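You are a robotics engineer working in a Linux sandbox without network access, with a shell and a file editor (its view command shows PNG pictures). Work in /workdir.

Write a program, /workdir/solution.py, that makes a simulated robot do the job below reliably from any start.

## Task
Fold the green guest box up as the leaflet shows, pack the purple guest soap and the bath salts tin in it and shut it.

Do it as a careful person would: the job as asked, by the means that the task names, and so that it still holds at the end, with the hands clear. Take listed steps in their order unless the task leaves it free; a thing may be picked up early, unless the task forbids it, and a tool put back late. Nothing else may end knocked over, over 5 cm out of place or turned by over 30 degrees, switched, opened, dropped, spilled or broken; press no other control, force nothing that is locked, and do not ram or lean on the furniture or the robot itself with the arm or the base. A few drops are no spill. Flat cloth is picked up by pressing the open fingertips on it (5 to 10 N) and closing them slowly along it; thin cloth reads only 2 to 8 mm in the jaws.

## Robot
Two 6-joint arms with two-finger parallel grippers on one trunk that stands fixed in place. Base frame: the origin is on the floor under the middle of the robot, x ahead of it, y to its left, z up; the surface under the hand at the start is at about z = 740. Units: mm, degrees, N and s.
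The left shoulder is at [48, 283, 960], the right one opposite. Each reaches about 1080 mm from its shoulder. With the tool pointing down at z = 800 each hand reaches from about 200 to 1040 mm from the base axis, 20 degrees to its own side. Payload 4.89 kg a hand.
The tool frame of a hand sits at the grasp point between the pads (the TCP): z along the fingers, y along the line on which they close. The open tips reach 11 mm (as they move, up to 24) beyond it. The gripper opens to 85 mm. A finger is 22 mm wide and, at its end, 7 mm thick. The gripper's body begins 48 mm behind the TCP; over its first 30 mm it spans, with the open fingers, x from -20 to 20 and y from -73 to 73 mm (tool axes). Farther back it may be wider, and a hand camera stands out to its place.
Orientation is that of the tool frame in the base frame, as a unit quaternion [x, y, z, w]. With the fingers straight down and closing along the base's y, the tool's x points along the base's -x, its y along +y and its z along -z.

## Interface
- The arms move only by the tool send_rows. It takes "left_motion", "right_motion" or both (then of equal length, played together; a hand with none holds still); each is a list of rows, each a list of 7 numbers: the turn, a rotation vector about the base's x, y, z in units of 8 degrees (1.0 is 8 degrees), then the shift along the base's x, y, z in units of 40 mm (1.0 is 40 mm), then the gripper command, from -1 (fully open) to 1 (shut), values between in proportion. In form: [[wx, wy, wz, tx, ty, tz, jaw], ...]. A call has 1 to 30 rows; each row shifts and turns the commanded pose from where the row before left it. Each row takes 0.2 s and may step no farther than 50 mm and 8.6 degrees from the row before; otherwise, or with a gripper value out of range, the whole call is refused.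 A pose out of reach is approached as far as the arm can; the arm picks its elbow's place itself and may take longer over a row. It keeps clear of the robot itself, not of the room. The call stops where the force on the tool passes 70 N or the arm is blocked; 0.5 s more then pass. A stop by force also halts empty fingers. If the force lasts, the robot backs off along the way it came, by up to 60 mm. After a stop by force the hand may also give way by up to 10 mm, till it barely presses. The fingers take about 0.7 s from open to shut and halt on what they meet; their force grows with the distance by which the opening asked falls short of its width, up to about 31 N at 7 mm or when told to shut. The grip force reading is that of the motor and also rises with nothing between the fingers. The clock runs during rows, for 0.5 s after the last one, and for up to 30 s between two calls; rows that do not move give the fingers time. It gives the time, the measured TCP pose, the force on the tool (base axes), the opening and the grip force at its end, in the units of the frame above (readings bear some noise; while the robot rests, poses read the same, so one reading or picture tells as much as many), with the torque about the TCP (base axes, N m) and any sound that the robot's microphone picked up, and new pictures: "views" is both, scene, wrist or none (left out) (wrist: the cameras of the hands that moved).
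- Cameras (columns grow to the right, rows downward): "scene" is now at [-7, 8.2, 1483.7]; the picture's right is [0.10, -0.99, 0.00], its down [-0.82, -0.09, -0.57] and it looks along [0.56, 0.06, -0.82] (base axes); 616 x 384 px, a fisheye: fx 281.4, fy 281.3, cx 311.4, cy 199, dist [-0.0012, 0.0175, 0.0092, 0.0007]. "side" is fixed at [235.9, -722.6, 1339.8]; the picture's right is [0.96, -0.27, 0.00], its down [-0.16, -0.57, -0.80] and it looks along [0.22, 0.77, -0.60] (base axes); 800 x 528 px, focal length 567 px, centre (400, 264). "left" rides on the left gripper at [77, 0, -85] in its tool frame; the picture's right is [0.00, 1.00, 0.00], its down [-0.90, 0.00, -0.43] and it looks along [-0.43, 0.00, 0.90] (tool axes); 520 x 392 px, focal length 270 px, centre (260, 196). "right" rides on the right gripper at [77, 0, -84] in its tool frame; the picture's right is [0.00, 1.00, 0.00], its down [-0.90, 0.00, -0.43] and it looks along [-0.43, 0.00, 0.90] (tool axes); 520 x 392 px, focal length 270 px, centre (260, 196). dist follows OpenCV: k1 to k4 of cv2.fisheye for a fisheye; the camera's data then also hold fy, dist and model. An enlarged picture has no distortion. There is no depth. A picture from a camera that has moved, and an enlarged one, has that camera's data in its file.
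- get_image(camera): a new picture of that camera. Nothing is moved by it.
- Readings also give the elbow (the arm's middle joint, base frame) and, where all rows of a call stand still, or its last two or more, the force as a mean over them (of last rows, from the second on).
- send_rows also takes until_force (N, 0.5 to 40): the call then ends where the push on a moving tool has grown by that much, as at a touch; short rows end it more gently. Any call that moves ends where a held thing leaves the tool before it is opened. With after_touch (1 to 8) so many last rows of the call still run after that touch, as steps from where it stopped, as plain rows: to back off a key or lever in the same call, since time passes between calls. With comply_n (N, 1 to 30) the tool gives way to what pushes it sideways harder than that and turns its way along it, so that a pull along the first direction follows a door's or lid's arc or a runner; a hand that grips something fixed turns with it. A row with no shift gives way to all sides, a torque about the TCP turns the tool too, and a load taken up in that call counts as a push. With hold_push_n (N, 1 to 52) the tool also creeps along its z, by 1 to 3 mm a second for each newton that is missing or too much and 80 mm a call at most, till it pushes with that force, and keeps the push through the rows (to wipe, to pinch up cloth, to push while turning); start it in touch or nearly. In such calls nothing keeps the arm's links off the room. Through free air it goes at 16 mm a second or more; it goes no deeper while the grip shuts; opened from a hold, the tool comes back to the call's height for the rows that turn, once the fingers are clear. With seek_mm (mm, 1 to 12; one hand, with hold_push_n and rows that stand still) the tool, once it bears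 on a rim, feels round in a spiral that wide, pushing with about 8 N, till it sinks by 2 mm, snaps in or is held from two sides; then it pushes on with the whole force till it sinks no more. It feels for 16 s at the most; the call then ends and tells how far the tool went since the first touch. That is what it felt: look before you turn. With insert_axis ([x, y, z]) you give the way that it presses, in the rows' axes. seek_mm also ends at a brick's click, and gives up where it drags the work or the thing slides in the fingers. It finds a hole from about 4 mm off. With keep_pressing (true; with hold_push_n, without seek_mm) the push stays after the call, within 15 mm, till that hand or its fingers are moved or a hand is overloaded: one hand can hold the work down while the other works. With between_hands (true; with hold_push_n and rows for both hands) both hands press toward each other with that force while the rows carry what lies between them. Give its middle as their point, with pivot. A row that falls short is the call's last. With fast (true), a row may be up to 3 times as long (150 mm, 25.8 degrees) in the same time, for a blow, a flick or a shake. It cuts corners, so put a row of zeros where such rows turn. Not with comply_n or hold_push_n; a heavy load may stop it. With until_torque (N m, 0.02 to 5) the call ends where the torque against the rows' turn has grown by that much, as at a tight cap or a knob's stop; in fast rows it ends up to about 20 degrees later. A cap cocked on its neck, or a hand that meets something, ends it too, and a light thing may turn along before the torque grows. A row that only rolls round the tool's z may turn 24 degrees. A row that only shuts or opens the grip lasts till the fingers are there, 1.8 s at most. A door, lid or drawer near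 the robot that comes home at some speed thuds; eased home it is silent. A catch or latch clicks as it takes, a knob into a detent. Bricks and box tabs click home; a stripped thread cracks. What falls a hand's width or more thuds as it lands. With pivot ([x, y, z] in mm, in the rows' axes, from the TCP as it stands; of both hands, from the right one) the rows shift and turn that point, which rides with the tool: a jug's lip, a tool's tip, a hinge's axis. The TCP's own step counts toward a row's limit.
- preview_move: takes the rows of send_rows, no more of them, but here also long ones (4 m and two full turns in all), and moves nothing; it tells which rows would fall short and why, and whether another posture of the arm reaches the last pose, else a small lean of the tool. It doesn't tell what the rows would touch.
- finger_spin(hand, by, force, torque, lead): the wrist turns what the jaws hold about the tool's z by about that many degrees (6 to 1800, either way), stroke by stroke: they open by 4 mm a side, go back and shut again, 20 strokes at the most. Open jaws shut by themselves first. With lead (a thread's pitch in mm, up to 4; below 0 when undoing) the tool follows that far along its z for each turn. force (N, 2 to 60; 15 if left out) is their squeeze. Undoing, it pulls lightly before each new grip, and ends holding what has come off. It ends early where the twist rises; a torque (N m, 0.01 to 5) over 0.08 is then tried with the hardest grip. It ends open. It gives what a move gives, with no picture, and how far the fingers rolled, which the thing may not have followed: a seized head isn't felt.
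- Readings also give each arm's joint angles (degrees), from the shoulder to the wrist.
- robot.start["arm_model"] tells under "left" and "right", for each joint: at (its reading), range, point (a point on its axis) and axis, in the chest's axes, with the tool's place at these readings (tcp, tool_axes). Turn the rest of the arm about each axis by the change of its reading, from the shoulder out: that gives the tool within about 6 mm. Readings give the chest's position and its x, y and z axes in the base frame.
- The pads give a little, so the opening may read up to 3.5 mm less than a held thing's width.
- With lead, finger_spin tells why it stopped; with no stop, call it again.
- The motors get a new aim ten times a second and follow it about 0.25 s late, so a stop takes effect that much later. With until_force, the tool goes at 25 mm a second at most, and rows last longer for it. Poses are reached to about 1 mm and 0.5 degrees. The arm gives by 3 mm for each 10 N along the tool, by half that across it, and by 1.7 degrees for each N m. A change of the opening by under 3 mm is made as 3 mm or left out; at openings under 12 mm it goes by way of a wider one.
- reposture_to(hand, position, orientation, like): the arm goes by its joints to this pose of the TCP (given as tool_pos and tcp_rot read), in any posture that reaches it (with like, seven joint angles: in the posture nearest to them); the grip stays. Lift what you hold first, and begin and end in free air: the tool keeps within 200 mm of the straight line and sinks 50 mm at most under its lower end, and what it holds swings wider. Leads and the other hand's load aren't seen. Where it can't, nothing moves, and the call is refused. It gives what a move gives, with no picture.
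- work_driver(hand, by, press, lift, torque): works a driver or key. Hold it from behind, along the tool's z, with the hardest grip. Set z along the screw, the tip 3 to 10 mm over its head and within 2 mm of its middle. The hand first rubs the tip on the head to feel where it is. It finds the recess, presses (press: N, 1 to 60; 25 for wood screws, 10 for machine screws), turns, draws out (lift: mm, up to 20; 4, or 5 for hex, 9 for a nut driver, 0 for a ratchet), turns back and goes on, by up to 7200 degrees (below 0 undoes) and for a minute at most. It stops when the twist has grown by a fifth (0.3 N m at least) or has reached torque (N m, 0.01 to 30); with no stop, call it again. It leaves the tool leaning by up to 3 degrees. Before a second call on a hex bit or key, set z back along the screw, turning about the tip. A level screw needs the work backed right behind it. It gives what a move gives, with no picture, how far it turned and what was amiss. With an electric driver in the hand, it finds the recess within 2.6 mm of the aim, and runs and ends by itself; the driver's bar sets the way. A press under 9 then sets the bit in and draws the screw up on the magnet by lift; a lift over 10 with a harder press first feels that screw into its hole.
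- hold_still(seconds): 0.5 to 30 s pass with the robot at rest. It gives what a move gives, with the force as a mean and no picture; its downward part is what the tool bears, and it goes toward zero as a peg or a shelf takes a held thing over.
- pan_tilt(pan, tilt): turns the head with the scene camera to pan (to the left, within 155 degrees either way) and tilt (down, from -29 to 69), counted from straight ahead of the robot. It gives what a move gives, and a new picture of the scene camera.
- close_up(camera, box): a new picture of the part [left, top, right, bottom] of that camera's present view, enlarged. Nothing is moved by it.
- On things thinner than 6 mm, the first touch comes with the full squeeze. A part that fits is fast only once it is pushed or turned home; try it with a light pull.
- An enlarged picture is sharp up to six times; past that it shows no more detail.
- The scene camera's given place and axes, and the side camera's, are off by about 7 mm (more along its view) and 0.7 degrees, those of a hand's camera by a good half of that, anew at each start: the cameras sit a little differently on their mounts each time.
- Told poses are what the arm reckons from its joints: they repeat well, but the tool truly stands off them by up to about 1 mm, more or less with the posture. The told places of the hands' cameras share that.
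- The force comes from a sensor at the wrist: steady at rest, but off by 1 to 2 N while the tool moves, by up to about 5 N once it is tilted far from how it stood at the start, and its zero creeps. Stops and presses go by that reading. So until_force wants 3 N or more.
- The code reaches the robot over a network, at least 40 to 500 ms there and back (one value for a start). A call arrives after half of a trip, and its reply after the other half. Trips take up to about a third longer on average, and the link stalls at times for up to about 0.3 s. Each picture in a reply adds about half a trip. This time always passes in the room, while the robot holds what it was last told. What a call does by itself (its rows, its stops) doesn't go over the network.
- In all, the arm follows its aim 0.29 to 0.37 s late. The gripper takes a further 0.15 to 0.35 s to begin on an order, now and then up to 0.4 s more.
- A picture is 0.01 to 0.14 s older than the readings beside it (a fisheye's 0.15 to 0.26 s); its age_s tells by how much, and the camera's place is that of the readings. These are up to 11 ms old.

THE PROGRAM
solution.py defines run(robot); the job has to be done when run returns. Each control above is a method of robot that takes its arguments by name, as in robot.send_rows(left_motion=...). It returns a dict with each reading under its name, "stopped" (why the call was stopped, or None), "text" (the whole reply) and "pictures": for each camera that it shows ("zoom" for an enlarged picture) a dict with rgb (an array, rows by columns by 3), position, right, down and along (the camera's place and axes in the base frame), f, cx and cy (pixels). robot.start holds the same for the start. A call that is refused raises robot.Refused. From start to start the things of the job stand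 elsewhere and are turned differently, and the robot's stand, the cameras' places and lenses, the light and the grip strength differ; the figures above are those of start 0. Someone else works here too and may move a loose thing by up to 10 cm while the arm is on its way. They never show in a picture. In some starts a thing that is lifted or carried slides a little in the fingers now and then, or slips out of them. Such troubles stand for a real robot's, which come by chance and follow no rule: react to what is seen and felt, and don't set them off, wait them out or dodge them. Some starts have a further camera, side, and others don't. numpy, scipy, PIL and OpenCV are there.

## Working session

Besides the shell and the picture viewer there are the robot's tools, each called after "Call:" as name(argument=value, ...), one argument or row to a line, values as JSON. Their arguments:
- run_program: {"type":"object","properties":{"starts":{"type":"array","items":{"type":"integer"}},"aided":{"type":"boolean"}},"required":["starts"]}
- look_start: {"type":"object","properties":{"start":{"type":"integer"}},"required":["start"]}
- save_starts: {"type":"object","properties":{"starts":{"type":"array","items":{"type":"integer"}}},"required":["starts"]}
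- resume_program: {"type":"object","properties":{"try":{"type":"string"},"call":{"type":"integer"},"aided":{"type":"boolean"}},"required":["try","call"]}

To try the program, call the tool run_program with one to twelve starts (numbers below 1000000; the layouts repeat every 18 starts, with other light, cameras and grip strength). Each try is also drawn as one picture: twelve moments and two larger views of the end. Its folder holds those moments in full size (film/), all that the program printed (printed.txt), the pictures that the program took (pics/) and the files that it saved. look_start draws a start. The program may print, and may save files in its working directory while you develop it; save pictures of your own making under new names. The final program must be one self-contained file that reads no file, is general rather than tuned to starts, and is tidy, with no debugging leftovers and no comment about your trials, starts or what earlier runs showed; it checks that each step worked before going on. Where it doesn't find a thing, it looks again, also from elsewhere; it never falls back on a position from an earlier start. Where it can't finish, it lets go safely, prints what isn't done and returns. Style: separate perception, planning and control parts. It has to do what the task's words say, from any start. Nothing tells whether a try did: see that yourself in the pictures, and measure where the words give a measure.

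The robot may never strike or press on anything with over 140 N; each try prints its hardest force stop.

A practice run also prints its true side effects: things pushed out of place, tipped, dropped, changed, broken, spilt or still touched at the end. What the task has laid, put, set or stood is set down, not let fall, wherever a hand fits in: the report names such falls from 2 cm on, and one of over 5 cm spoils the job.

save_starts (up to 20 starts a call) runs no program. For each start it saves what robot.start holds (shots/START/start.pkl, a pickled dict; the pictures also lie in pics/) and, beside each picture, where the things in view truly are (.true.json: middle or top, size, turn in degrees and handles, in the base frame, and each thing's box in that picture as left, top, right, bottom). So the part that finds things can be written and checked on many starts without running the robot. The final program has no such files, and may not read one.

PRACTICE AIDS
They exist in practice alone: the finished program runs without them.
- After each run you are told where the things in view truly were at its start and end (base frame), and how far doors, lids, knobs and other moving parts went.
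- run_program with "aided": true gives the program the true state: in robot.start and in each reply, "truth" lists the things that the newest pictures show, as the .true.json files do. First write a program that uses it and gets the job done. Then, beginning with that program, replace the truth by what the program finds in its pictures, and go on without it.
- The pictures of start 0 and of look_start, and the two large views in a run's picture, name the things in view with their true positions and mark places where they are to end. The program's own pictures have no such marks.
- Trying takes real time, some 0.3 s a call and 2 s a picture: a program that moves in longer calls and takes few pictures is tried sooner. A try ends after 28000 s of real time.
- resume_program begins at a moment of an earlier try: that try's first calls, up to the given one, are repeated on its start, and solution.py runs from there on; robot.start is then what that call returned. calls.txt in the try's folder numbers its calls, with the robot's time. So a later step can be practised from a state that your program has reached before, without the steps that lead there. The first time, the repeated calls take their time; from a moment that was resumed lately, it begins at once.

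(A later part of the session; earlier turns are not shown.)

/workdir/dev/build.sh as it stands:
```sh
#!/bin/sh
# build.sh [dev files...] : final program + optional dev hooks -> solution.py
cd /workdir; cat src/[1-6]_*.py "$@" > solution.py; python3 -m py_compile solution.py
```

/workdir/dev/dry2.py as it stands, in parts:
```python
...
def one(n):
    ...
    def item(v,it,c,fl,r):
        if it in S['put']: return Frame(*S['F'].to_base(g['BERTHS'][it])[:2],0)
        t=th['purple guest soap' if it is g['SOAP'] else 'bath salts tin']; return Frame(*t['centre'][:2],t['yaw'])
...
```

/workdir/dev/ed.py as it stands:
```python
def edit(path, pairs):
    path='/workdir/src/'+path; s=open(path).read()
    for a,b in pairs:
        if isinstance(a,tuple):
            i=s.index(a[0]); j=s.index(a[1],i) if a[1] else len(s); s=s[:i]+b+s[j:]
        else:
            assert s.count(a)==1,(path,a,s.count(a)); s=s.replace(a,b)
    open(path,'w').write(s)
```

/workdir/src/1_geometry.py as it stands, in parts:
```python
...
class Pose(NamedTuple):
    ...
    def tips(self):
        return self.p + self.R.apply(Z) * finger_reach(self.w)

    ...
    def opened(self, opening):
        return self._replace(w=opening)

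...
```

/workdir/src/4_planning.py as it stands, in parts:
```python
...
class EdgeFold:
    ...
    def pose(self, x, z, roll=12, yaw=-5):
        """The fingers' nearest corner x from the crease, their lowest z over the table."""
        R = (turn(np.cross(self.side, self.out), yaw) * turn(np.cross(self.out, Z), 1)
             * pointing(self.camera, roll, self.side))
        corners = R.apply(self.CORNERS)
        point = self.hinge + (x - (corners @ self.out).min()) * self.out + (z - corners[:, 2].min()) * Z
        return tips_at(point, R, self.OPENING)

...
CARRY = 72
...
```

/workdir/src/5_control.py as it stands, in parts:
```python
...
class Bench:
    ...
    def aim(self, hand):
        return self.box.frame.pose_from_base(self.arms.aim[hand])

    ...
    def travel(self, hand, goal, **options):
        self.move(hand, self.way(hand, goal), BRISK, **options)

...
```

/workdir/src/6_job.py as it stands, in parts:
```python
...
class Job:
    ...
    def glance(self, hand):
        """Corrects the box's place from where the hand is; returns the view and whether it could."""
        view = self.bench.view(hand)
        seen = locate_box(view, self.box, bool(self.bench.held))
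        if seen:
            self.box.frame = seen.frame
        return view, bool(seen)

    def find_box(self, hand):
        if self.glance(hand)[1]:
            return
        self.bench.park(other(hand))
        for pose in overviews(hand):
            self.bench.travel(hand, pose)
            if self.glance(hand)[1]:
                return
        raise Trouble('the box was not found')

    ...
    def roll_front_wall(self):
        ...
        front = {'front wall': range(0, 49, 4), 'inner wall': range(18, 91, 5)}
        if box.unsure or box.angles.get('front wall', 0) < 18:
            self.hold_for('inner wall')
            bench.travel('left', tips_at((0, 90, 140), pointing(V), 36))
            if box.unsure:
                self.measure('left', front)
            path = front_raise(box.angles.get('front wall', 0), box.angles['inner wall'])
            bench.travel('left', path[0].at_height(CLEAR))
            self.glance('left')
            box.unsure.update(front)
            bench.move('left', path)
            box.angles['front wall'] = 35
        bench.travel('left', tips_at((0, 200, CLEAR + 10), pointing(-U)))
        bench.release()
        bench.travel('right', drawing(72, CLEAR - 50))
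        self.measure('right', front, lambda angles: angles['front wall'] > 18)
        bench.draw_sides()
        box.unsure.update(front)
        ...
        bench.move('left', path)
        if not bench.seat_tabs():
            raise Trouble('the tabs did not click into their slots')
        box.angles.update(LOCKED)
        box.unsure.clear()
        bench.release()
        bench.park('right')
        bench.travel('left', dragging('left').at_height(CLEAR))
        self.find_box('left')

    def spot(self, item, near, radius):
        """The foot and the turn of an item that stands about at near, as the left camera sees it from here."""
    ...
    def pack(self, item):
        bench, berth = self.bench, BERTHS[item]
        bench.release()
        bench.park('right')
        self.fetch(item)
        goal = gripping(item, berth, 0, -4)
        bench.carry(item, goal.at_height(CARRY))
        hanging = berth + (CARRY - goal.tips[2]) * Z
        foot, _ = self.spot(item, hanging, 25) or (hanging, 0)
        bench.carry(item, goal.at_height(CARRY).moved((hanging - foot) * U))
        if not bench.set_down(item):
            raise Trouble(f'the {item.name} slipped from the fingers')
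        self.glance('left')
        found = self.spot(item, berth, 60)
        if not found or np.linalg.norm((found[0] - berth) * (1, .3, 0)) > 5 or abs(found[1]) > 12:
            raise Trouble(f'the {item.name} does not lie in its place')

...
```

```bash
cd /workdir; cat > /tmp/e.py <<'EOF'
exec(open('dev/ed.py').read())
edit('6_job.py',[
("""        hanging = berth + (CARRY - goal.tips[2]) * Z
""","""        self.find_box('left')
        hanging = bench.aim('left').tips - (goal.tips - berth)
"""),
("""            self.bench.travel(hand, pose)
            if self.glance""","""            self.bench.travel(hand, pose.opened(self.bench.aim(hand).w))
            if self.glance"""),
("""        self.glance('left')
        found = self.spot(item, berth, 60)""","""        self.find_box('left')
        found = self.spot(item, berth, 60)"""),
])
s=open('dev/dry2.py').read()
s=s.replace("[it])[:2],0)","[it])[:2],S['F'].place[2])")
open('dev/dry2.py','w').write(s)
EOF
python3 /tmp/e.py; python3 dev/dry2.py 3 12; python3 dev/resume.py 031_start3 158
```

```text
3 [ 394. -116.   27.] t=323 joint 8 near wing/right j2; arms 12 shut_lid/link/link2; leaflet 15 far wing/right f-1; table 34 shut_lid/right link;
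12 [ 346. -151.   -5.] t=361 joint 8 near wing/right j2; arms 12 shut_lid/link/link2; leaflet 26 inner wall/left f1; table 34 shut_lid/right link; near back ear:[66. 20. -4.] near wing:[ 18. 100.  -3.] lid:[0. 0. 9.]
pack soap {'near side': 91, 'far side': 91, 'near back ear': 82, 'far back ear': 81, 'near front ear': 90, 'far front ear': 90, 'inner wall': 93, 'front wall': 90, 'wall top': 87, 'near wing': 98, 'far wing': 96, 'flap': 51} set() ['far wing']
```

Call:
resume_program(
  try="031_start3",
  call=158,
  aided=true,
)

```text
start 3: the program ran to its end; ended at 530 s after 131 calls; force stops 0; side effects: none; picture: runs/032_start3/film.png
truly, at the start (base frame, mm): green guest box middle [394.0, -115.0, 741.0], turned -153.0 degrees; purple guest soap middle [441.0, 224.0, 754.0], turned 47.0 degrees; green guest box inside top [394.0, -117.0, 742.0], turned -153.0 degrees; bath salts tin middle [374.0, 293.0, 754.0], turned 36.0 degrees; guest box leaflet middle [745.0, -129.0, 873.0], turned -95.0 degrees; red soap tray middle [407.0, 258.0, 745.0], turned 44.0 degrees; green guest box left lid wing middle [561.0, -230.0, 741.0], turned to 0.0 degrees (shut 90.0, open 0.0); green guest box left back ear middle [530.0, -146.0, 741.0], turned to 0.0 degrees (shut 90.0, open 0.0); green guest box left front ear middle [450.0, 13.0, 741.0], turned to -0.0 degrees (shut 90.0, open 0.0); green guest box lid middle [473.0, -271.0, 741.0], turned to -0.0 degrees (shut 90.0, open 0.0); green guest box lid flap middle [509.0, -344.0, 741.0], turned to -0.0 degrees (shut 90.0, open 0.0); green guest box left side middle [490.0, -67.0, 741.0], turned to -0.0 degrees (shut 90.0, open 0.0); green guest box back wall middle [434.0, -195.0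, 741.0], turned to -0.0 degrees (shut 90.0, open 0.0); green guest box inner wall middle [327.0, 16.0, 741.0], turned to -0.0 degrees (shut 90.0, open 0.0); green guest box right lid wing middle [387.0, -318.0, 741.0], turned to 0.0 degrees (shut 90.0, open 0.0); green guest box wall top middle [340.0, -10.0, 741.0], turned to -0.0 degrees (shut 90.0, open 0.0)
truly, at the end (base frame, mm): green guest box middle [397.0, -129.0, 741.0], turned -151.0 degrees; purple guest soap middle [376.0, -147.0, 751.0], turned 29.0 degrees; green guest box inside top [398.0, -130.0, 742.0], turned -151.0 degrees; bath salts tin middle [435.0, -114.0, 752.0], turned 37.0 degrees; red soap tray middle [407.0, 258.0, 745.0], turned 44.0 degrees; green guest box lid flap middle [499.0, -313.0, 839.0], turned to 38.0 degrees (shut 90.0, open 0.0); green guest box right lid wing middle [404.0, -297.0, 796.0], turned to 95.4 degrees (shut 90.0, open 0.0); green guest box lid middle [476.0, -269.0, 779.0], turned to 40.1 degrees (shut 90.0, open 0.0); green guest box left lid wing middle [537.0, -223.0, 796.0], turned to 95.3 degrees (shut 90.0, open 0.0); green guest box right back ear middle [382.0, -209.0, 768.0], turned to 83.2 degrees (shut 90.0, open 0.0); green guest box back wall middle [441.0, -207.0, 741.0], turned to 0.0 degrees (shut 90.0, open 0.0)
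truly, parts that move: green guest box left lid wing turns from 90 (shut) to 0 (open) degrees: 0 at the start, 0 to 95.5 on the way, 95.3 at the end; green guest box left back ear turns from 90 (shut) to 0 (open) degrees: 0 at the start, -0.2 to 95.4 on the way, 82.5 at the end; green guest box left front ear turns from 90 (shut) to 0 (open) degrees: -0 at the start, -0.2 to 90.1 on the way, 89.6 at the end; green guest box lid turns from 90 (shut) to 0 (open) degrees: -0 at the start, -0 to 90 on the way, 40.1 at the end; green guest box lid flap turns from 90 (shut) to 0 (open) degrees: -0 at the start, -0 to 59.8 on the way, 38 at the end; green guest box left side turns from 90 (shut) to 0 (open) degrees: -0 at the start, -0 to 91.5 on the way, 89.2 at the end; green guest box back wall turns from 90 (shut) to 0 (open) degrees: -0 at the start, -0 to 0.6 on the way, 0 at the end; green guest box inner wall turns from 90 (shut) to 0 (open) degrees: -0 at the start, -0 to 136 on the way, 91.9 at the end
Gave up shutting the lid: the lid did not stay as folded. Not done: shutting the lid.
```

Call:
run_program(
  starts=[2,6,10,14],
  aided=true,
)

```text
start 2: the program ran to its end; ended at 459 s after 269 calls; force stops 0; side effects: none; picture: runs/033_start2/film.png
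truly, at the start (base frame, mm): green guest box middle [343.0, -29.0, 741.0], turned 174.0 degrees; purple guest soap middle [310.0, 232.0, 754.0], turned -38.0 degrees; green guest box inside top [343.0, -30.0, 742.0], turned 174.0 degrees; bath salts tin middle [372.0, 305.0, 754.0], turned -49.0 degrees; guest box leaflet middle [655.0, -159.0, 873.0], turned -90.0 degrees; green guest box left back ear middle [441.0, -128.0, 741.0], turned to 0.0 degrees (shut 90.0, open 0.0); green guest box left side middle [451.0, -40.0, 741.0], turned to -0.0 degrees (shut 90.0, open 0.0); green guest box left lid wing middle [422.0, -216.0, 741.0], turned to 0.0 degrees (shut 90.0, open 0.0); green guest box left front ear middle [460.0, 49.0, 741.0], turned to -0.0 degrees (shut 90.0, open 0.0); green guest box back wall middle [334.0, -117.0, 741.0], turned to -0.0 degrees (shut 90.0, open 0.0); green guest box lid middle [325.0, -202.0, 741.0], turned to -0.0 degrees (shut 90.0, open 0.0); green guest box front wall middle [353.0, 60.0, 741.0], turned to -0.0 degrees (shut 90.0, open 0.0); green guest box wall top middle [356.0, 89.0, 741.0], turned to -0.0 degrees (shut 90.0, open 0.0); green guest box lid flap middle [317.0, -283.0, 741.0], turned to -0.0 degrees (shut 90.0, open 0.0); green guest box inner wall middle [359.0, 118.0, 741.0], turned to -0.0 degrees (shut 90.0, open 0.0); red soap tray middle [341.0, 269.0, 745.0], turned -41.0 degrees
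truly, at the end (base frame, mm): green guest box middle [351.0, 17.0, 741.0], turned -179.0 degrees; purple guest soap middle [323.0, 20.0, 751.0], turned -3.0 degrees; green guest box inside top [351.0, 16.0, 742.0], turned -179.0 degrees; bath salts tin middle [394.0, 21.0, 751.0], turned -51.0 degrees; red soap tray middle [341.0, 269.0, 745.0], turned -41.0 degrees; green guest box wall top middle [350.0, 77.0, 795.0], turned to 87.1 degrees (shut 90.0, open 0.0); green guest box left front ear middle [401.0, 78.0, 767.0], turned to 89.6 degrees (shut 90.0, open 0.0); green guest box front wall middle [350.0, 80.0, 768.0], turned to 89.5 degrees (shut 90.0, open 0.0); green guest box inner wall middle [350.0, 75.0, 769.0], turned to 92.1 degrees (shut 90.0, open 0.0); green guest box right front ear middle [299.0, 77.0, 767.0], turned to 89.6 degrees (shut 90.0, open 0.0); green guest box left side middle [431.0, 18.0, 768.0], turned to 91.4 degrees (shut 90.0, open 0.0); green guest box right side middle [270.0, 17.0, 768.0], turned to 91.4 degrees (shut 90.0, open 0.0)
truly, parts that move: green guest box left back ear turns from 90 (shut) to 0 (open) degrees: 0 at the start, -0.3 to 88.6 on the way, 88.6 at the end; green guest box left side turns from 90 (shut) to 0 (open) degrees: -0 at the start, -0 to 91.5 on the way, 91.4 at the end; green guest box left lid wing turns from 90 (shut) to 0 (open) degrees: 0 at the start, 0 to 166.8 on the way, 96.3 at the end; green guest box left front ear turns from 90 (shut) to 0 (open) degrees: -0 at the start, -0.3 to 90.9 on the way, 89.6 at the end; green guest box back wall turns from 90 (shut) to 0 (open) degrees: -0 at the start, -0.1 to 71.9 on the way, 37.2 at the end; green guest box lid turns from 90 (shut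) to 0 (open) degrees: -0 at the start, -0 to 87.2 on the way, 42.6 at the end; green guest box front wall turns from 90 (shut) to 0 (open) degrees: -0 at the start, -0 to 90.5 on the way, 89.5 at the end; green guest box wall top turns from 90 (shut) to 0 (open) degrees: -0 at the start, -0 to 88.7 on the way, 87.1 at the end
Gave up shutting the lid: the box was not found. Not done: shutting the lid.

start 6: the program ran to its end; ended at 567 s after 320 calls; force stops 0; side effects: none; picture: runs/033_start6/film.png
truly, at the start (base frame, mm): green guest box middle [362.0, -219.0, 741.0], turned -161.0 degrees; purple guest soap middle [310.0, 84.0, 754.0], turned -90.0 degrees; green guest box inside top [363.0, -220.0, 742.0], turned -161.0 degrees; bath salts tin middle [405.0, 80.0, 754.0], turned -101.0 degrees; green guest box lid middle [419.0, -384.0, 741.0], turned to -0.0 degrees (shut 90.0, open 0.0); green guest box lid flap middle [446.0, -461.0, 741.0], turned to -0.0 degrees (shut 90.0, open 0.0); green guest box left lid wing middle [513.0, -355.0, 741.0], turned to 0.0 degrees (shut 90.0, open 0.0); green guest box back wall middle [391.0, -303.0, 741.0], turned to -0.0 degrees (shut 90.0, open 0.0); green guest box right lid wing middle [328.0, -419.0, 741.0], turned to 0.0 degrees (shut 90.0, open 0.0); green guest box left back ear middle [493.0, -268.0, 741.0], turned to 0.0 degrees (shut 90.0, open 0.0); green guest box right back ear middle [289.0, -338.0, 741.0], turned to 0.0 degrees (shut 90.0, open 0.0); guest box leaflet middle [677.0, -287.0, 873.0], turned -105.0 degrees; red soap tray middle [357.0, 82.0, 745.0], turned -93.0 degrees; green guest box left side middle [464.0, -184.0, 741.0], turned to -0.0 degrees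 (shut 90.0, open 0.0); green guest box left front ear middle [435.0, -100.0, 741.0], turned to -0.0 degrees (shut 90.0, open 0.0); green guest box right side middle [260.0, -255.0, 741.0], turned to -0.0 degrees (shut 90.0, open 0.0)
truly, at the end (base frame, mm): green guest box middle [400.0, -88.0, 741.0], turned -178.0 degrees; purple guest soap middle [372.0, -95.0, 751.0], turned -178.0 degrees; green guest box inside top [400.0, -89.0, 742.0], turned -178.0 degrees; bath salts tin middle [438.0, -92.0, 752.0], turned -100.0 degrees; green guest box lid flap middle [409.0, -307.0, 840.0], turned to 33.6 degrees (shut 90.0, open 0.0); green guest box lid middle [407.0, -251.0, 785.0], turned to 23.8 degrees (shut 90.0, open 0.0); green guest box left lid wing middle [482.0, -239.0, 803.0], turned to 95.3 degrees (shut 90.0, open 0.0); green guest box right lid wing middle [331.0, -245.0, 803.0], turned to 95.3 degrees (shut 90.0, open 0.0); red soap tray middle [357.0, 82.0, 745.0], turned -93.0 degrees; guest box leaflet middle [679.0, -287.0, 873.0], turned -105.0 degrees; green guest box wall top middle [398.0, -28.0, 795.0], turned to 88.7 degrees (shut 90.0, open 0.0); green guest box left front ear middle [450.0, -26.0, 768.0], turned to 89.6 degrees (shut 90.0, open 0.0); green guest box front wall middle [398.0, -25.0, 768.0], turned to 89.5 degrees (shut 90.0, open 0.0); green guest box inner wall middle [398.0, -31.0, 768.0], turned to 90.5 degrees (shut 90.0, open 0.0)
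truly, parts that move: green guest box lid turns from 90 (shut) to 0 (open) degrees: -0 at the start, -0.1 to 56.2 on the way, 23.8 at the end; green guest box lid flap turns from 90 (shut) to 0 (open) degrees: -0 at the start, -0 to 51 on the way, 33.6 at the end; green guest box left lid wing turns from 90 (shut) to 0 (open) degrees: 0 at the start, 0 to 95.4 on the way, 95.3 at the end; green guest box back wall turns from 90 (shut) to 0 (open) degrees: -0 at the start, -0 to 11.2 on the way, 11.2 at the end; green guest box right lid wing turns from 90 (shut) to 0 (open) degrees: 0 at the start, 0 to 95.5 on the way, 95.3 at the end; green guest box left back ear turns from 90 (shut) to 0 (open) degrees: 0 at the start, -0.5 to 85.9 on the way, 83.9 at the end; green guest box right back ear turns from 90 (shut) to 0 (open) degrees: 0 at the start, -0.2 to 158.6 on the way, 86.1 at the end; green guest box left side turns from 90 (shut) to 0 (open) degrees: -0 at the start, -0 to 91.5 on the way, 89.2 at the end
Gave up shutting the lid: the box was not found. Not done: shutting the lid.

start 10: the program ran to its end; ended at 420 s after 266 calls; force stops 0; side effects: none; picture: runs/033_start10/film.png
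truly, at the start (base frame, mm): green guest box middle [365.0, -28.0, 741.0], turned 165.0 degrees; purple guest soap middle [472.0, 342.0, 754.0], turned 154.0 degrees; green guest box inside top [365.0, -30.0, 742.0], turned 165.0 degrees; bath salts tin middle [426.0, 257.0, 754.0], turned 143.0 degrees; guest box leaflet middle [676.0, -108.0, 873.0], turned -99.0 degrees; green guest box left side middle [470.0, -56.0, 741.0], turned to -0.0 degrees (shut 90.0, open 0.0); green guest box left back ear middle [447.0, -142.0, 741.0], turned to 0.0 degrees (shut 90.0, open 0.0); green guest box left front ear middle [492.0, 30.0, 741.0], turned to -0.0 degrees (shut 90.0, open 0.0); green guest box left lid wing middle [414.0, -225.0, 741.0], turned to 0.0 degrees (shut 90.0, open 0.0); green guest box back wall middle [342.0, -115.0, 741.0], turned to -0.0 degrees (shut 90.0, open 0.0); green guest box front wall middle [388.0, 58.0, 741.0], turned to -0.0 degrees (shut 90.0, open 0.0); red soap tray middle [449.0, 299.0, 745.0], turned 151.0 degrees; green guest box wall top middle [395.0, 86.0, 741.0], turned to -0.0 degrees (shut 90.0, open 0.0); green guest box lid middle [320.0, -197.0, 741.0], turned to -0.0 degrees (shut 90.0, open 0.0); green guest box inner wall middle [403.0, 114.0, 741.0], turned to -0.0 degrees (shut 90.0, open 0.0); green guest box lid flap middle [299.0, -276.0, 741.0], turned to -0.0 degrees (shut 90.0, open 0.0)
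truly, at the end (base frame, mm): green guest box middle [385.0, 8.0, 741.0], turned -177.0 degrees; purple guest soap middle [357.0, 0.0, 751.0], turned -177.0 degrees; green guest box inside top [385.0, 7.0, 742.0], turned -177.0 degrees; bath salts tin middle [425.0, 3.0, 752.0], turned 143.0 degrees; red soap tray middle [449.0, 299.0, 745.0], turned 151.0 degrees; green guest box wall top middle [382.0, 68.0, 795.0], turned to 86.9 degrees (shut 90.0, open 0.0); green guest box left front ear middle [434.0, 70.0, 768.0], turned to 89.6 degrees (shut 90.0, open 0.0); green guest box front wall middle [382.0, 70.0, 768.0], turned to 89.5 degrees (shut 90.0, open 0.0); green guest box inner wall middle [382.0, 65.0, 769.0], turned to 92.3 degrees (shut 90.0, open 0.0); green guest box lid flap middle [383.0, 63.0, 768.0], turned to 87.9 degrees (shut 90.0, open 0.0); green guest box right front ear middle [330.0, 66.0, 768.0], turned to 89.6 degrees (shut 90.0, open 0.0); green guest box lid middle [385.0, 4.0, 793.0], turned to 92.2 degrees (shut 90.0, open 0.0); green guest box left lid wing middle [461.0, 10.0, 773.0], turned to 94.7 degrees (shut 90.0, open 0.0); green guest box left side middle [466.0, 12.0, 768.0], turned to 90.1 degrees (shut 90.0, open 0.0); green guest box right lid wing middle [309.0, 3.0, 773.0], turned to 94.6 degrees (shut 90.0, open 0.0); green guest box right side middle [304.0, 4.0, 768.0], turned to 89.4 degrees (shut 90.0, open 0.0)
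truly, parts that move: green guest box left side turns from 90 (shut) to 0 (open) degrees: -0 at the start, -0 to 91.5 on the way, 90.1 at the end; green guest box left back ear turns from 90 (shut) to 0 (open) degrees: 0 at the start, 0 to 159.4 on the way, 89.6 at the end; green guest box left front ear turns from 90 (shut) to 0 (open) degrees: -0 at the start, -0 to 90.1 on the way, 89.6 at the end; green guest box left lid wing turns from 90 (shut) to 0 (open) degrees: 0 at the start, 0 to 95.5 on the way, 94.7 at the end; green guest box back wall turns from 90 (shut) to 0 (open) degrees: -0 at the start, -0.1 to 89.8 on the way, 89.8 at the end; green guest box front wall turns from 90 (shut) to 0 (open) degrees: -0 at the start, -0 to 90.6 on the way, 89.5 at the end; green guest box wall top turns from 90 (shut) to 0 (open) degrees: -0 at the start, -0 to 88.3 on the way, 86.9 at the end; green guest box lid turns from 90 (shut) to 0 (open) degrees: -0 at the start, -0.1 to 92.2 on the way, 92.2 at the end
The box is folded, packed and shut.

start 14: the program ran to its end; ended at 487 s after 268 calls; force stops 0; side effects: none; picture: runs/033_start14/film.png
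truly, at the start (base frame, mm): green guest box middle [391.0, -32.0, 741.0], turned 179.0 degrees; purple guest soap middle [337.0, 328.0, 754.0], turned -126.0 degrees; green guest box inside top [391.0, -33.0, 742.0], turned 179.0 degrees; bath salts tin middle [412.0, 267.0, 754.0], turned -137.0 degrees; guest box leaflet middle [687.0, -75.0, 873.0], turned -81.0 degrees; green guest box left side middle [500.0, -34.0, 741.0], turned to -0.0 degrees (shut 90.0, open 0.0); green guest box left back ear middle [497.0, -123.0, 741.0], turned to 0.0 degrees (shut 90.0, open 0.0); green guest box left front ear middle [501.0, 55.0, 741.0], turned to -0.0 degrees (shut 90.0, open 0.0); green guest box left lid wing middle [485.0, -212.0, 741.0], turned to 0.0 degrees (shut 90.0, open 0.0); red soap tray middle [374.0, 298.0, 745.0], turned -129.0 degrees; green guest box back wall middle [389.0, -121.0, 741.0], turned to -0.0 degrees (shut 90.0, open 0.0); green guest box front wall middle [394.0, 57.0, 741.0], turned to -0.0 degrees (shut 90.0, open 0.0); green guest box wall top middle [394.0, 87.0, 741.0], turned to -0.0 degrees (shut 90.0, open 0.0); green guest box lid middle [388.0, -207.0, 741.0], turned to -0.0 degrees (shut 90.0, open 0.0); green guest box inner wall middle [395.0, 116.0, 741.0], turned to -0.0 degrees (shut 90.0, open 0.0); green guest box right side middle [283.0, -29.0, 741.0], turned to -0.0 degrees (shut 90.0, open 0.0)
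truly, at the end (base frame, mm): green guest box middle [425.0, -38.0, 741.0], turned -178.0 degrees; purple guest soap middle [397.0, -46.0, 751.0], turned -178.0 degrees; green guest box inside top [425.0, -40.0, 742.0], turned -178.0 degrees; bath salts tin middle [466.0, -43.0, 752.0], turned -137.0 degrees; red soap tray middle [374.0, 298.0, 745.0], turned -129.0 degrees; green guest box wall top middle [423.0, 22.0, 795.0], turned to 88.6 degrees (shut 90.0, open 0.0); green guest box front wall middle [423.0, 24.0, 768.0], turned to 89.5 degrees (shut 90.0, open 0.0); green guest box left front ear middle [475.0, 23.0, 768.0], turned to 89.6 degrees (shut 90.0, open 0.0); green guest box inner wall middle [423.0, 19.0, 768.0], turned to 90.6 degrees (shut 90.0, open 0.0); green guest box lid flap middle [423.0, 16.0, 769.0], turned to 88.4 degrees (shut 90.0, open 0.0); green guest box right front ear middle [371.0, 20.0, 768.0], turned to 89.6 degrees (shut 90.0, open 0.0); green guest box lid middle [425.0, -42.0, 793.0], turned to 91.7 degrees (shut 90.0, open 0.0)
truly, parts that move: green guest box left side turns from 90 (shut) to 0 (open) degrees: -0 at the start, -0 to 91.5 on the way, 89.3 at the end; green guest box left back ear turns from 90 (shut) to 0 (open) degrees: 0 at the start, -0.1 to 90 on the way, 89.6 at the end; green guest box left front ear turns from 90 (shut) to 0 (open) degrees: -0 at the start, -0.1 to 158.7 on the way, 89.6 at the end; green guest box left lid wing turns from 90 (shut) to 0 (open) degrees: 0 at the start, 0 to 95.5 on the way, 94.7 at the end; green guest box back wall turns from 90 (shut) to 0 (open) degrees: -0 at the start, -0 to 89.9 on the way, 89.9 at the end; green guest box front wall turns from 90 (shut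) to 0 (open) degrees: -0 at the start, -0 to 90.5 on the way, 89.5 at the end; green guest box wall top turns from 90 (shut) to 0 (open) degrees: -0 at the start, -0 to 90.1 on the way, 88.6 at the end; green guest box lid turns from 90 (shut) to 0 (open) degrees: -0 at the start, -0 to 91.7 on the way, 91.7 at the end
The box is folded, packed and shut.
```

```bash
cd /workdir; for s in 032_start3 033_start2 033_start6 033_start10 033_start14; do echo "--- $s"; grep -E "==|!!|CRASH" runs/$s/log.txt | sed -E 's/fold_(edge|ear) //; s/#[0-9]+ == //; s/ t[0-9]+$//' | cut -c1-70 | tr '\n' ';' | cut -c1-700; echo; done; lid(){ sed -n '/== shut_lid/,$p' runs/$1/log.txt | awk '{print} /!!/{exit}' | sed -E 's/ (FFE|NFE|FS|NS|IW|WT)=[0-9]+//g; s/ FW=(89|90)//; s/shut_lid //; s/(left|right)_mean[^|]*//' | cut -c1-170; }; lid 032_start3; lid 033_start10
```

```text
--- 032_start3
pack soap;pack tin;shut_lid ;#218 !! Trouble stopped in row 3 (left hand): the held thing left the ;shut_lid ;#286 !! Trouble the lid did not stay as folded ;

--- 033_start2
survey ;near side;far side;near back ear;far back ear;near front ear;far front ear;inner wall;roll_front_wall ;near wing;far wing;flap;make_room lid;pack soap;pack tin;shut_lid ;#254 !! Trouble the flap did not go in ;shut_lid ;#266 !! Trouble the box was not found ;

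--- 033_start6
survey ;near side;far side;near back ear;far back ear;near front ear;far front ear;inner wall;roll_front_wall ;near wing;far wing;flap;make_room lid;pack soap;pack tin;shut_lid ;#305 !! Trouble stopped in row 4 (left hand): the held thing left the ;shut_lid ;#317 !! Trouble the box was not found ;

--- 033_start10
survey ;near side;far side;near back ear;far back ear;near front ear;far front ear;inner wall;roll_front_wall ;near wing;far wing;flap;make_room lid;pack soap;pack tin;shut_lid ;

--- 033_start14
survey ;near side;far side;near back ear;far back ear;near front ear;far front ear;inner wall;roll_front_wall ;near wing;far wing;flap;make_room lid;pack soap;pack tin;shut_lid ;

#196 ==  t395
  #197 hold_for t399 L(48.4 64.9 123.7) e(0.5 -0.1 0.1) F(-0 -2 2) w31.7 
#198 LOC err(-1.6 -2.4 -0.1) truemoved(0.8 1.0 0.1) FBE=78 FW=95 NBE=80 0.4s
  #199 press t401 L(48.4 65.1 65.7) e(0.5 0.0 0.1) F(0 -2 2) w31.7 T0.05 
  #200 press t403 L(48.7 64.3 54.6) e(0.8 -0.5 8.7) F(-1 -0 22) w32.8 T0.03 
  #201 t405 R(-50.0 -303.5 88.3) e(0.0 0.0 0.5) F(-0 0 -0) w36.1 
#202 LOC err(-0.8 -2.7 0.0) truemoved(1.5 2.3 -0.1) FBE=78 F=49 NBE=80 NW=95 0.3s
  #203 t409 R(-50.0 -245.0 18.4) e(-0.1 0.9 1.3) F(-2 3 6) w2.0  | FBE=78 FW=95 F=49 NW=95 (0.8 2.8 0.0)
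  #205 t411 R(-50.1 -245.1 18.3) e(-0.2 0.8 1.2) F(-2 4 6) w2.0  | FBE=78 FW=95 F=49 NW=95 (0.8 2.8 0.0)
  #207 t413 R(-50.1 -227.1 87.6) e(-0.2 0.4 -0.4) F(1 2 -2) w2.0  | FBE=78 FW=95 F=43 L=10 NW=95 (0.8 2.6 0.1) TILT2
  #209 t415 R(-50.3 -179.9 148.0) e(-0.3 0.1 0.3) F(1 1 -2) w2.0  | FBE=79 FW=95 F=31 L=36 NW=95 (0.8 1.1 0.1) TILT5
  #211 t417 R(-50.2 -112.3 184.1) e(-0.2 0.0 0.4) F(1 -1 -1) w2.0  | FBE=80 FW=95 F=17 L=63 NW=95 (0.9 -2.6 -0.1) TILT10
  #213 t419 R(-50.3 -77.6 190.8) e(-0.4 -0.2 0.4) F(1 -1 1) w2.0  | FBE=80 F=9 L=76 NBE=81 NW=95 (0.9 -6.2 -0.2) TILT14
  #215 t421 R(-49.7 -151.2 168.3) e(0 -0.3 0.7) F(-0 -0 1) w2.0  | FBE=80 FW=95 F=20 L=62 NW=95 (1.4 -8.8 -0.1) TILT8
  #217 t423 R(-49.9 -193.3 134.9) e(0.0 0.0 0.0) F(1 0 -1) w2.0 stopped in row 3 (left hand): the held thing left the tool; the commanded pose is now the measured one sto
#218 !! Trouble stopped in row 3 (left hand): the held thing left the tool; the commanded pose is now the measured one 
#211 ==  t364
  #212 hold_for t368 L(48.3 65.2 124.1) e(0.1 0.2 0.5) F(1 1 0) w31.7 
#213 LOC err(0.2 1.1 0.1) truemoved(0.1 -2.2 -0.2) FBE=85 FW=95 NBE=84 0.3s
  #214 press t370 L(48.2 65.1 65.3) e(0.4 0.1 -0.3) F(1 1 -1) w31.7 T0.11 
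  #215 press t371 L(48.8 65.1 54.4) e(0.9 0.3 8.6) F(-2 2 24) w32.7 T0.40 
  #216 t373 R(-50.3 -300.6 90.0) e(-0.3 0.2 0.1) F(3 0 2) w36.0 
#217 LOC err(0.6 -0.4 0.1) truemoved(-0.1 -1.2 -0.2) FBE=85 F=51 NBE=84 NW=95 0.2s
  #218 t376 R(-50.3 -245.4 18.0) e(-0.4 0.2 0.7) F(3 1 2) w2.0  | FBE=85 FW=95 F=52 NW=95 (-0.7 0.5 -0.1)
  #220 t378 R(-50.3 -245.4 18.0) e(-0.4 0.2 0.7) F(3 0 1) w2.0  | FBE=85 FW=95 F=52 NW=95 (-0.7 0.5 0)
  #222 t379 R(-49.9 -227.3 87.8) e(0.2 -0.5 -0.4) F(3 2 -0) w2.0  | FBE=86 FW=95 F=44 L=10 NW=95 (-0.6 0.8 0.1) TILT2
  #224 t381 R(-49.9 -179.6 148.0) e(0.1 -0.2 0.3) F(1 -1 -0) w2.0  | FBE=87 FW=95 F=38 L=11 NW=95 (-0.6 2.3 0.2) TILT1
  #226 t382 R(-50.3 -112.1 183.3) e(-0.2 -0.4 -0.2) F(-2 -1 -1) w2.0  | FBE=89 FW=95 F=32 L=10 NW=95 (-0.6 5.1 0) TILT1
  #228 t384 R(-50.1 -77.3 190.1) e(-0.1 -0.4 0) F(2 0 -2) w2.0  | FBE=89 FW=95 F=30 L=7 NW=95 (-0.5 7.1 0.1)
  #230 t386 R(-49.6 -150.6 167.6) e(0.3 -0.4 0.0) F(1 1 -1) w2.0  | FBE=88 FW=95 F=37 L=4 NW=95 (-0.5 3.4 0.3)
  #232 t387 R(-49.5 -208.2 118.0) e(0.3 0.0 0.1) F(1 -0 1) w2.0  | FBE=87 FW=95 F=44 NW=95 (-0.6 8.2 0.2)
  #234 t389 R(-49.6 -219.8 101.5) e(0.2 -0.7 -0.6) F(1 1 0) w2.0  | FBE=87 FW=95 F=46 NW=95 (-0.6 5.4 0.2)
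  #236 t390 R(-50.4 -219.9 102.2) e(-0.4 -0.7 0.1) F(1 -0 1) w85.0  | FBE=87 FW=95 F=46 NW=95 (-0.6 5.4 0.1)
  #238 t393 R(-49.8 -187.5 83.1) e(0.2 -1.0 0.2) F(3 0 2) w85.0  | BW=28 FBE=87 FW=95 F=46 NW=95 (-0.6 -0.5 0.1)
  #240 t394 R(-50.1 -128.7 151.4) e(-0.1 -1.0 0.0) F(3 1 1) w85.0  | FBE=88 FW=95 F=46 L=2 NBE=87 NW=95 (-0.6 -0.5 0.1)
  #242 t396 R(-50.5 -29.7 167.6) e(-0.5 -1.1 -0.5) F(2 -0 1) w85.0  | FBE=90 FW=95 F=46 L=7 NBE=89 NW=95 (-0.6 -0.5 0.1)
  #244 t398 R(-50.3 21.2 146.6) e(-0.3 -1.0 -0.4) F(2 -1 2) w85.0  | FBE=90 FW=95 F=46 L=36 NW=95 (-0.6 -0.5 0.2)
  #246 t398 R(-50.2 30.1 138.1) e(-0.2 -1.5 -0.1) F(2 -1 2) w85.0  | FBE=90 FW=95 F=46 L=43 NW=95 (-0.6 -0.5 0.2)
  #248 t400 R(-49.9 21.2 120.1) e(0.0 -0.8 -0.1) F(2 0 2) w57.1  | FW=95 F=63 L=45 NBE=90 NW=95 (-0.6 -0.5 0.2)
  #250 t402 R(-49.9 13.5 91.0) e(0.1 -0.8 0.3) F(0 2 2) w57.8  | FW=95 F=100 L=62 NBE=89 NW=95 (-0.6 -0.5 0.2)
  #252 t403 R(-50.2 14.3 84.4) e(-0.2 -1.0 0.1) F(-0 1 2) w57.8  | FW=95 F=104 L=65 NBE=89 NW=95 (-0.6 -0.5 0.2)
  #254 t404 R(-49.9 19.1 70.5) e(0.1 -0.7 0.1) F(-0 2 3) w58.1  | FW=95 F=104 L=75 NBE=89 NW=95 (-0.6 -0.5 0.2)
  #256 t406 R(-49.7 38.6 71.6) e(0.2 -1.8 0.2) F(-0 -1 2) w85.0  | FW=95 F=99 L=75 NBE=90 NW=95 (-0.6 -0.5 0.2)
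  #258 t407 R(-50.0 45.1 53.9) e(0 -1.2 0) F(1 -1 2) w85.0  | FW=95 F=88 L=92 NBE=90 NW=95 (-0.6 -0.5 0.2)
  #260 t409 R(-50.0 45.3 133.5) e(0 -1.1 -0.3) F(-0 1 0) w84.8  | FBE=90 FW=95 F=88 L=92 NW=95 (-0.6 -0.5 0.2)
  #262 lift_off t410 L(47.3 67.1 99.2) e(0 0.1 -0.8) F(1 1 -0) w36.3 
  #263 park t413 L(59.8 329.5 249.3) e(0.3 0.8 -0.7) F(1 -1 -0) w0.0 
  #264 t414 R(-109.6 -1.0 89.4) e(0.3 -1.0 -0.5) F(-1 1 1) w84.8 
#265 LOC err(1.1 1.7 -0.1) truemoved(-0.6 -0.6 0.2) BW=90 FBE=90 F=88 L=92 NBE=90 NW=95 0.2s
#265 RANGE lid 87 true 92.2 1.3s
  #266 park t420 R(18.0 -551.6 249.5) e(-0.1 -0.5 -0.5) F(-0 -1 1) w0.0 
```

```bash
cd /workdir; ls; ls runs | tail -20; wc -l src/*
```

```text
__pycache__
dev
pics
runs
shots
solution.py
src
start0
029_start5
029_start8
029_start9
030_start0
030_start1
030_start16
030_start3
030_start5
030_start8
030_start9
031_start1
031_start12
031_start3
031_start7
031_start8
032_start3
033_start10
033_start14
033_start2
033_start6
  115 src/1_geometry.py
  151 src/2_box.py
  295 src/3_perception.py
  385 src/4_planning.py
  267 src/5_control.py
  316 src/6_job.py
 1529 total
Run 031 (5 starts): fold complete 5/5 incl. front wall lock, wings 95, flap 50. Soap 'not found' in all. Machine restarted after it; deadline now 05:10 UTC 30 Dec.
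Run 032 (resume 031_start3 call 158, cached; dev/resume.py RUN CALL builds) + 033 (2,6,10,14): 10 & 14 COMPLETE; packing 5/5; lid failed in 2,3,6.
```

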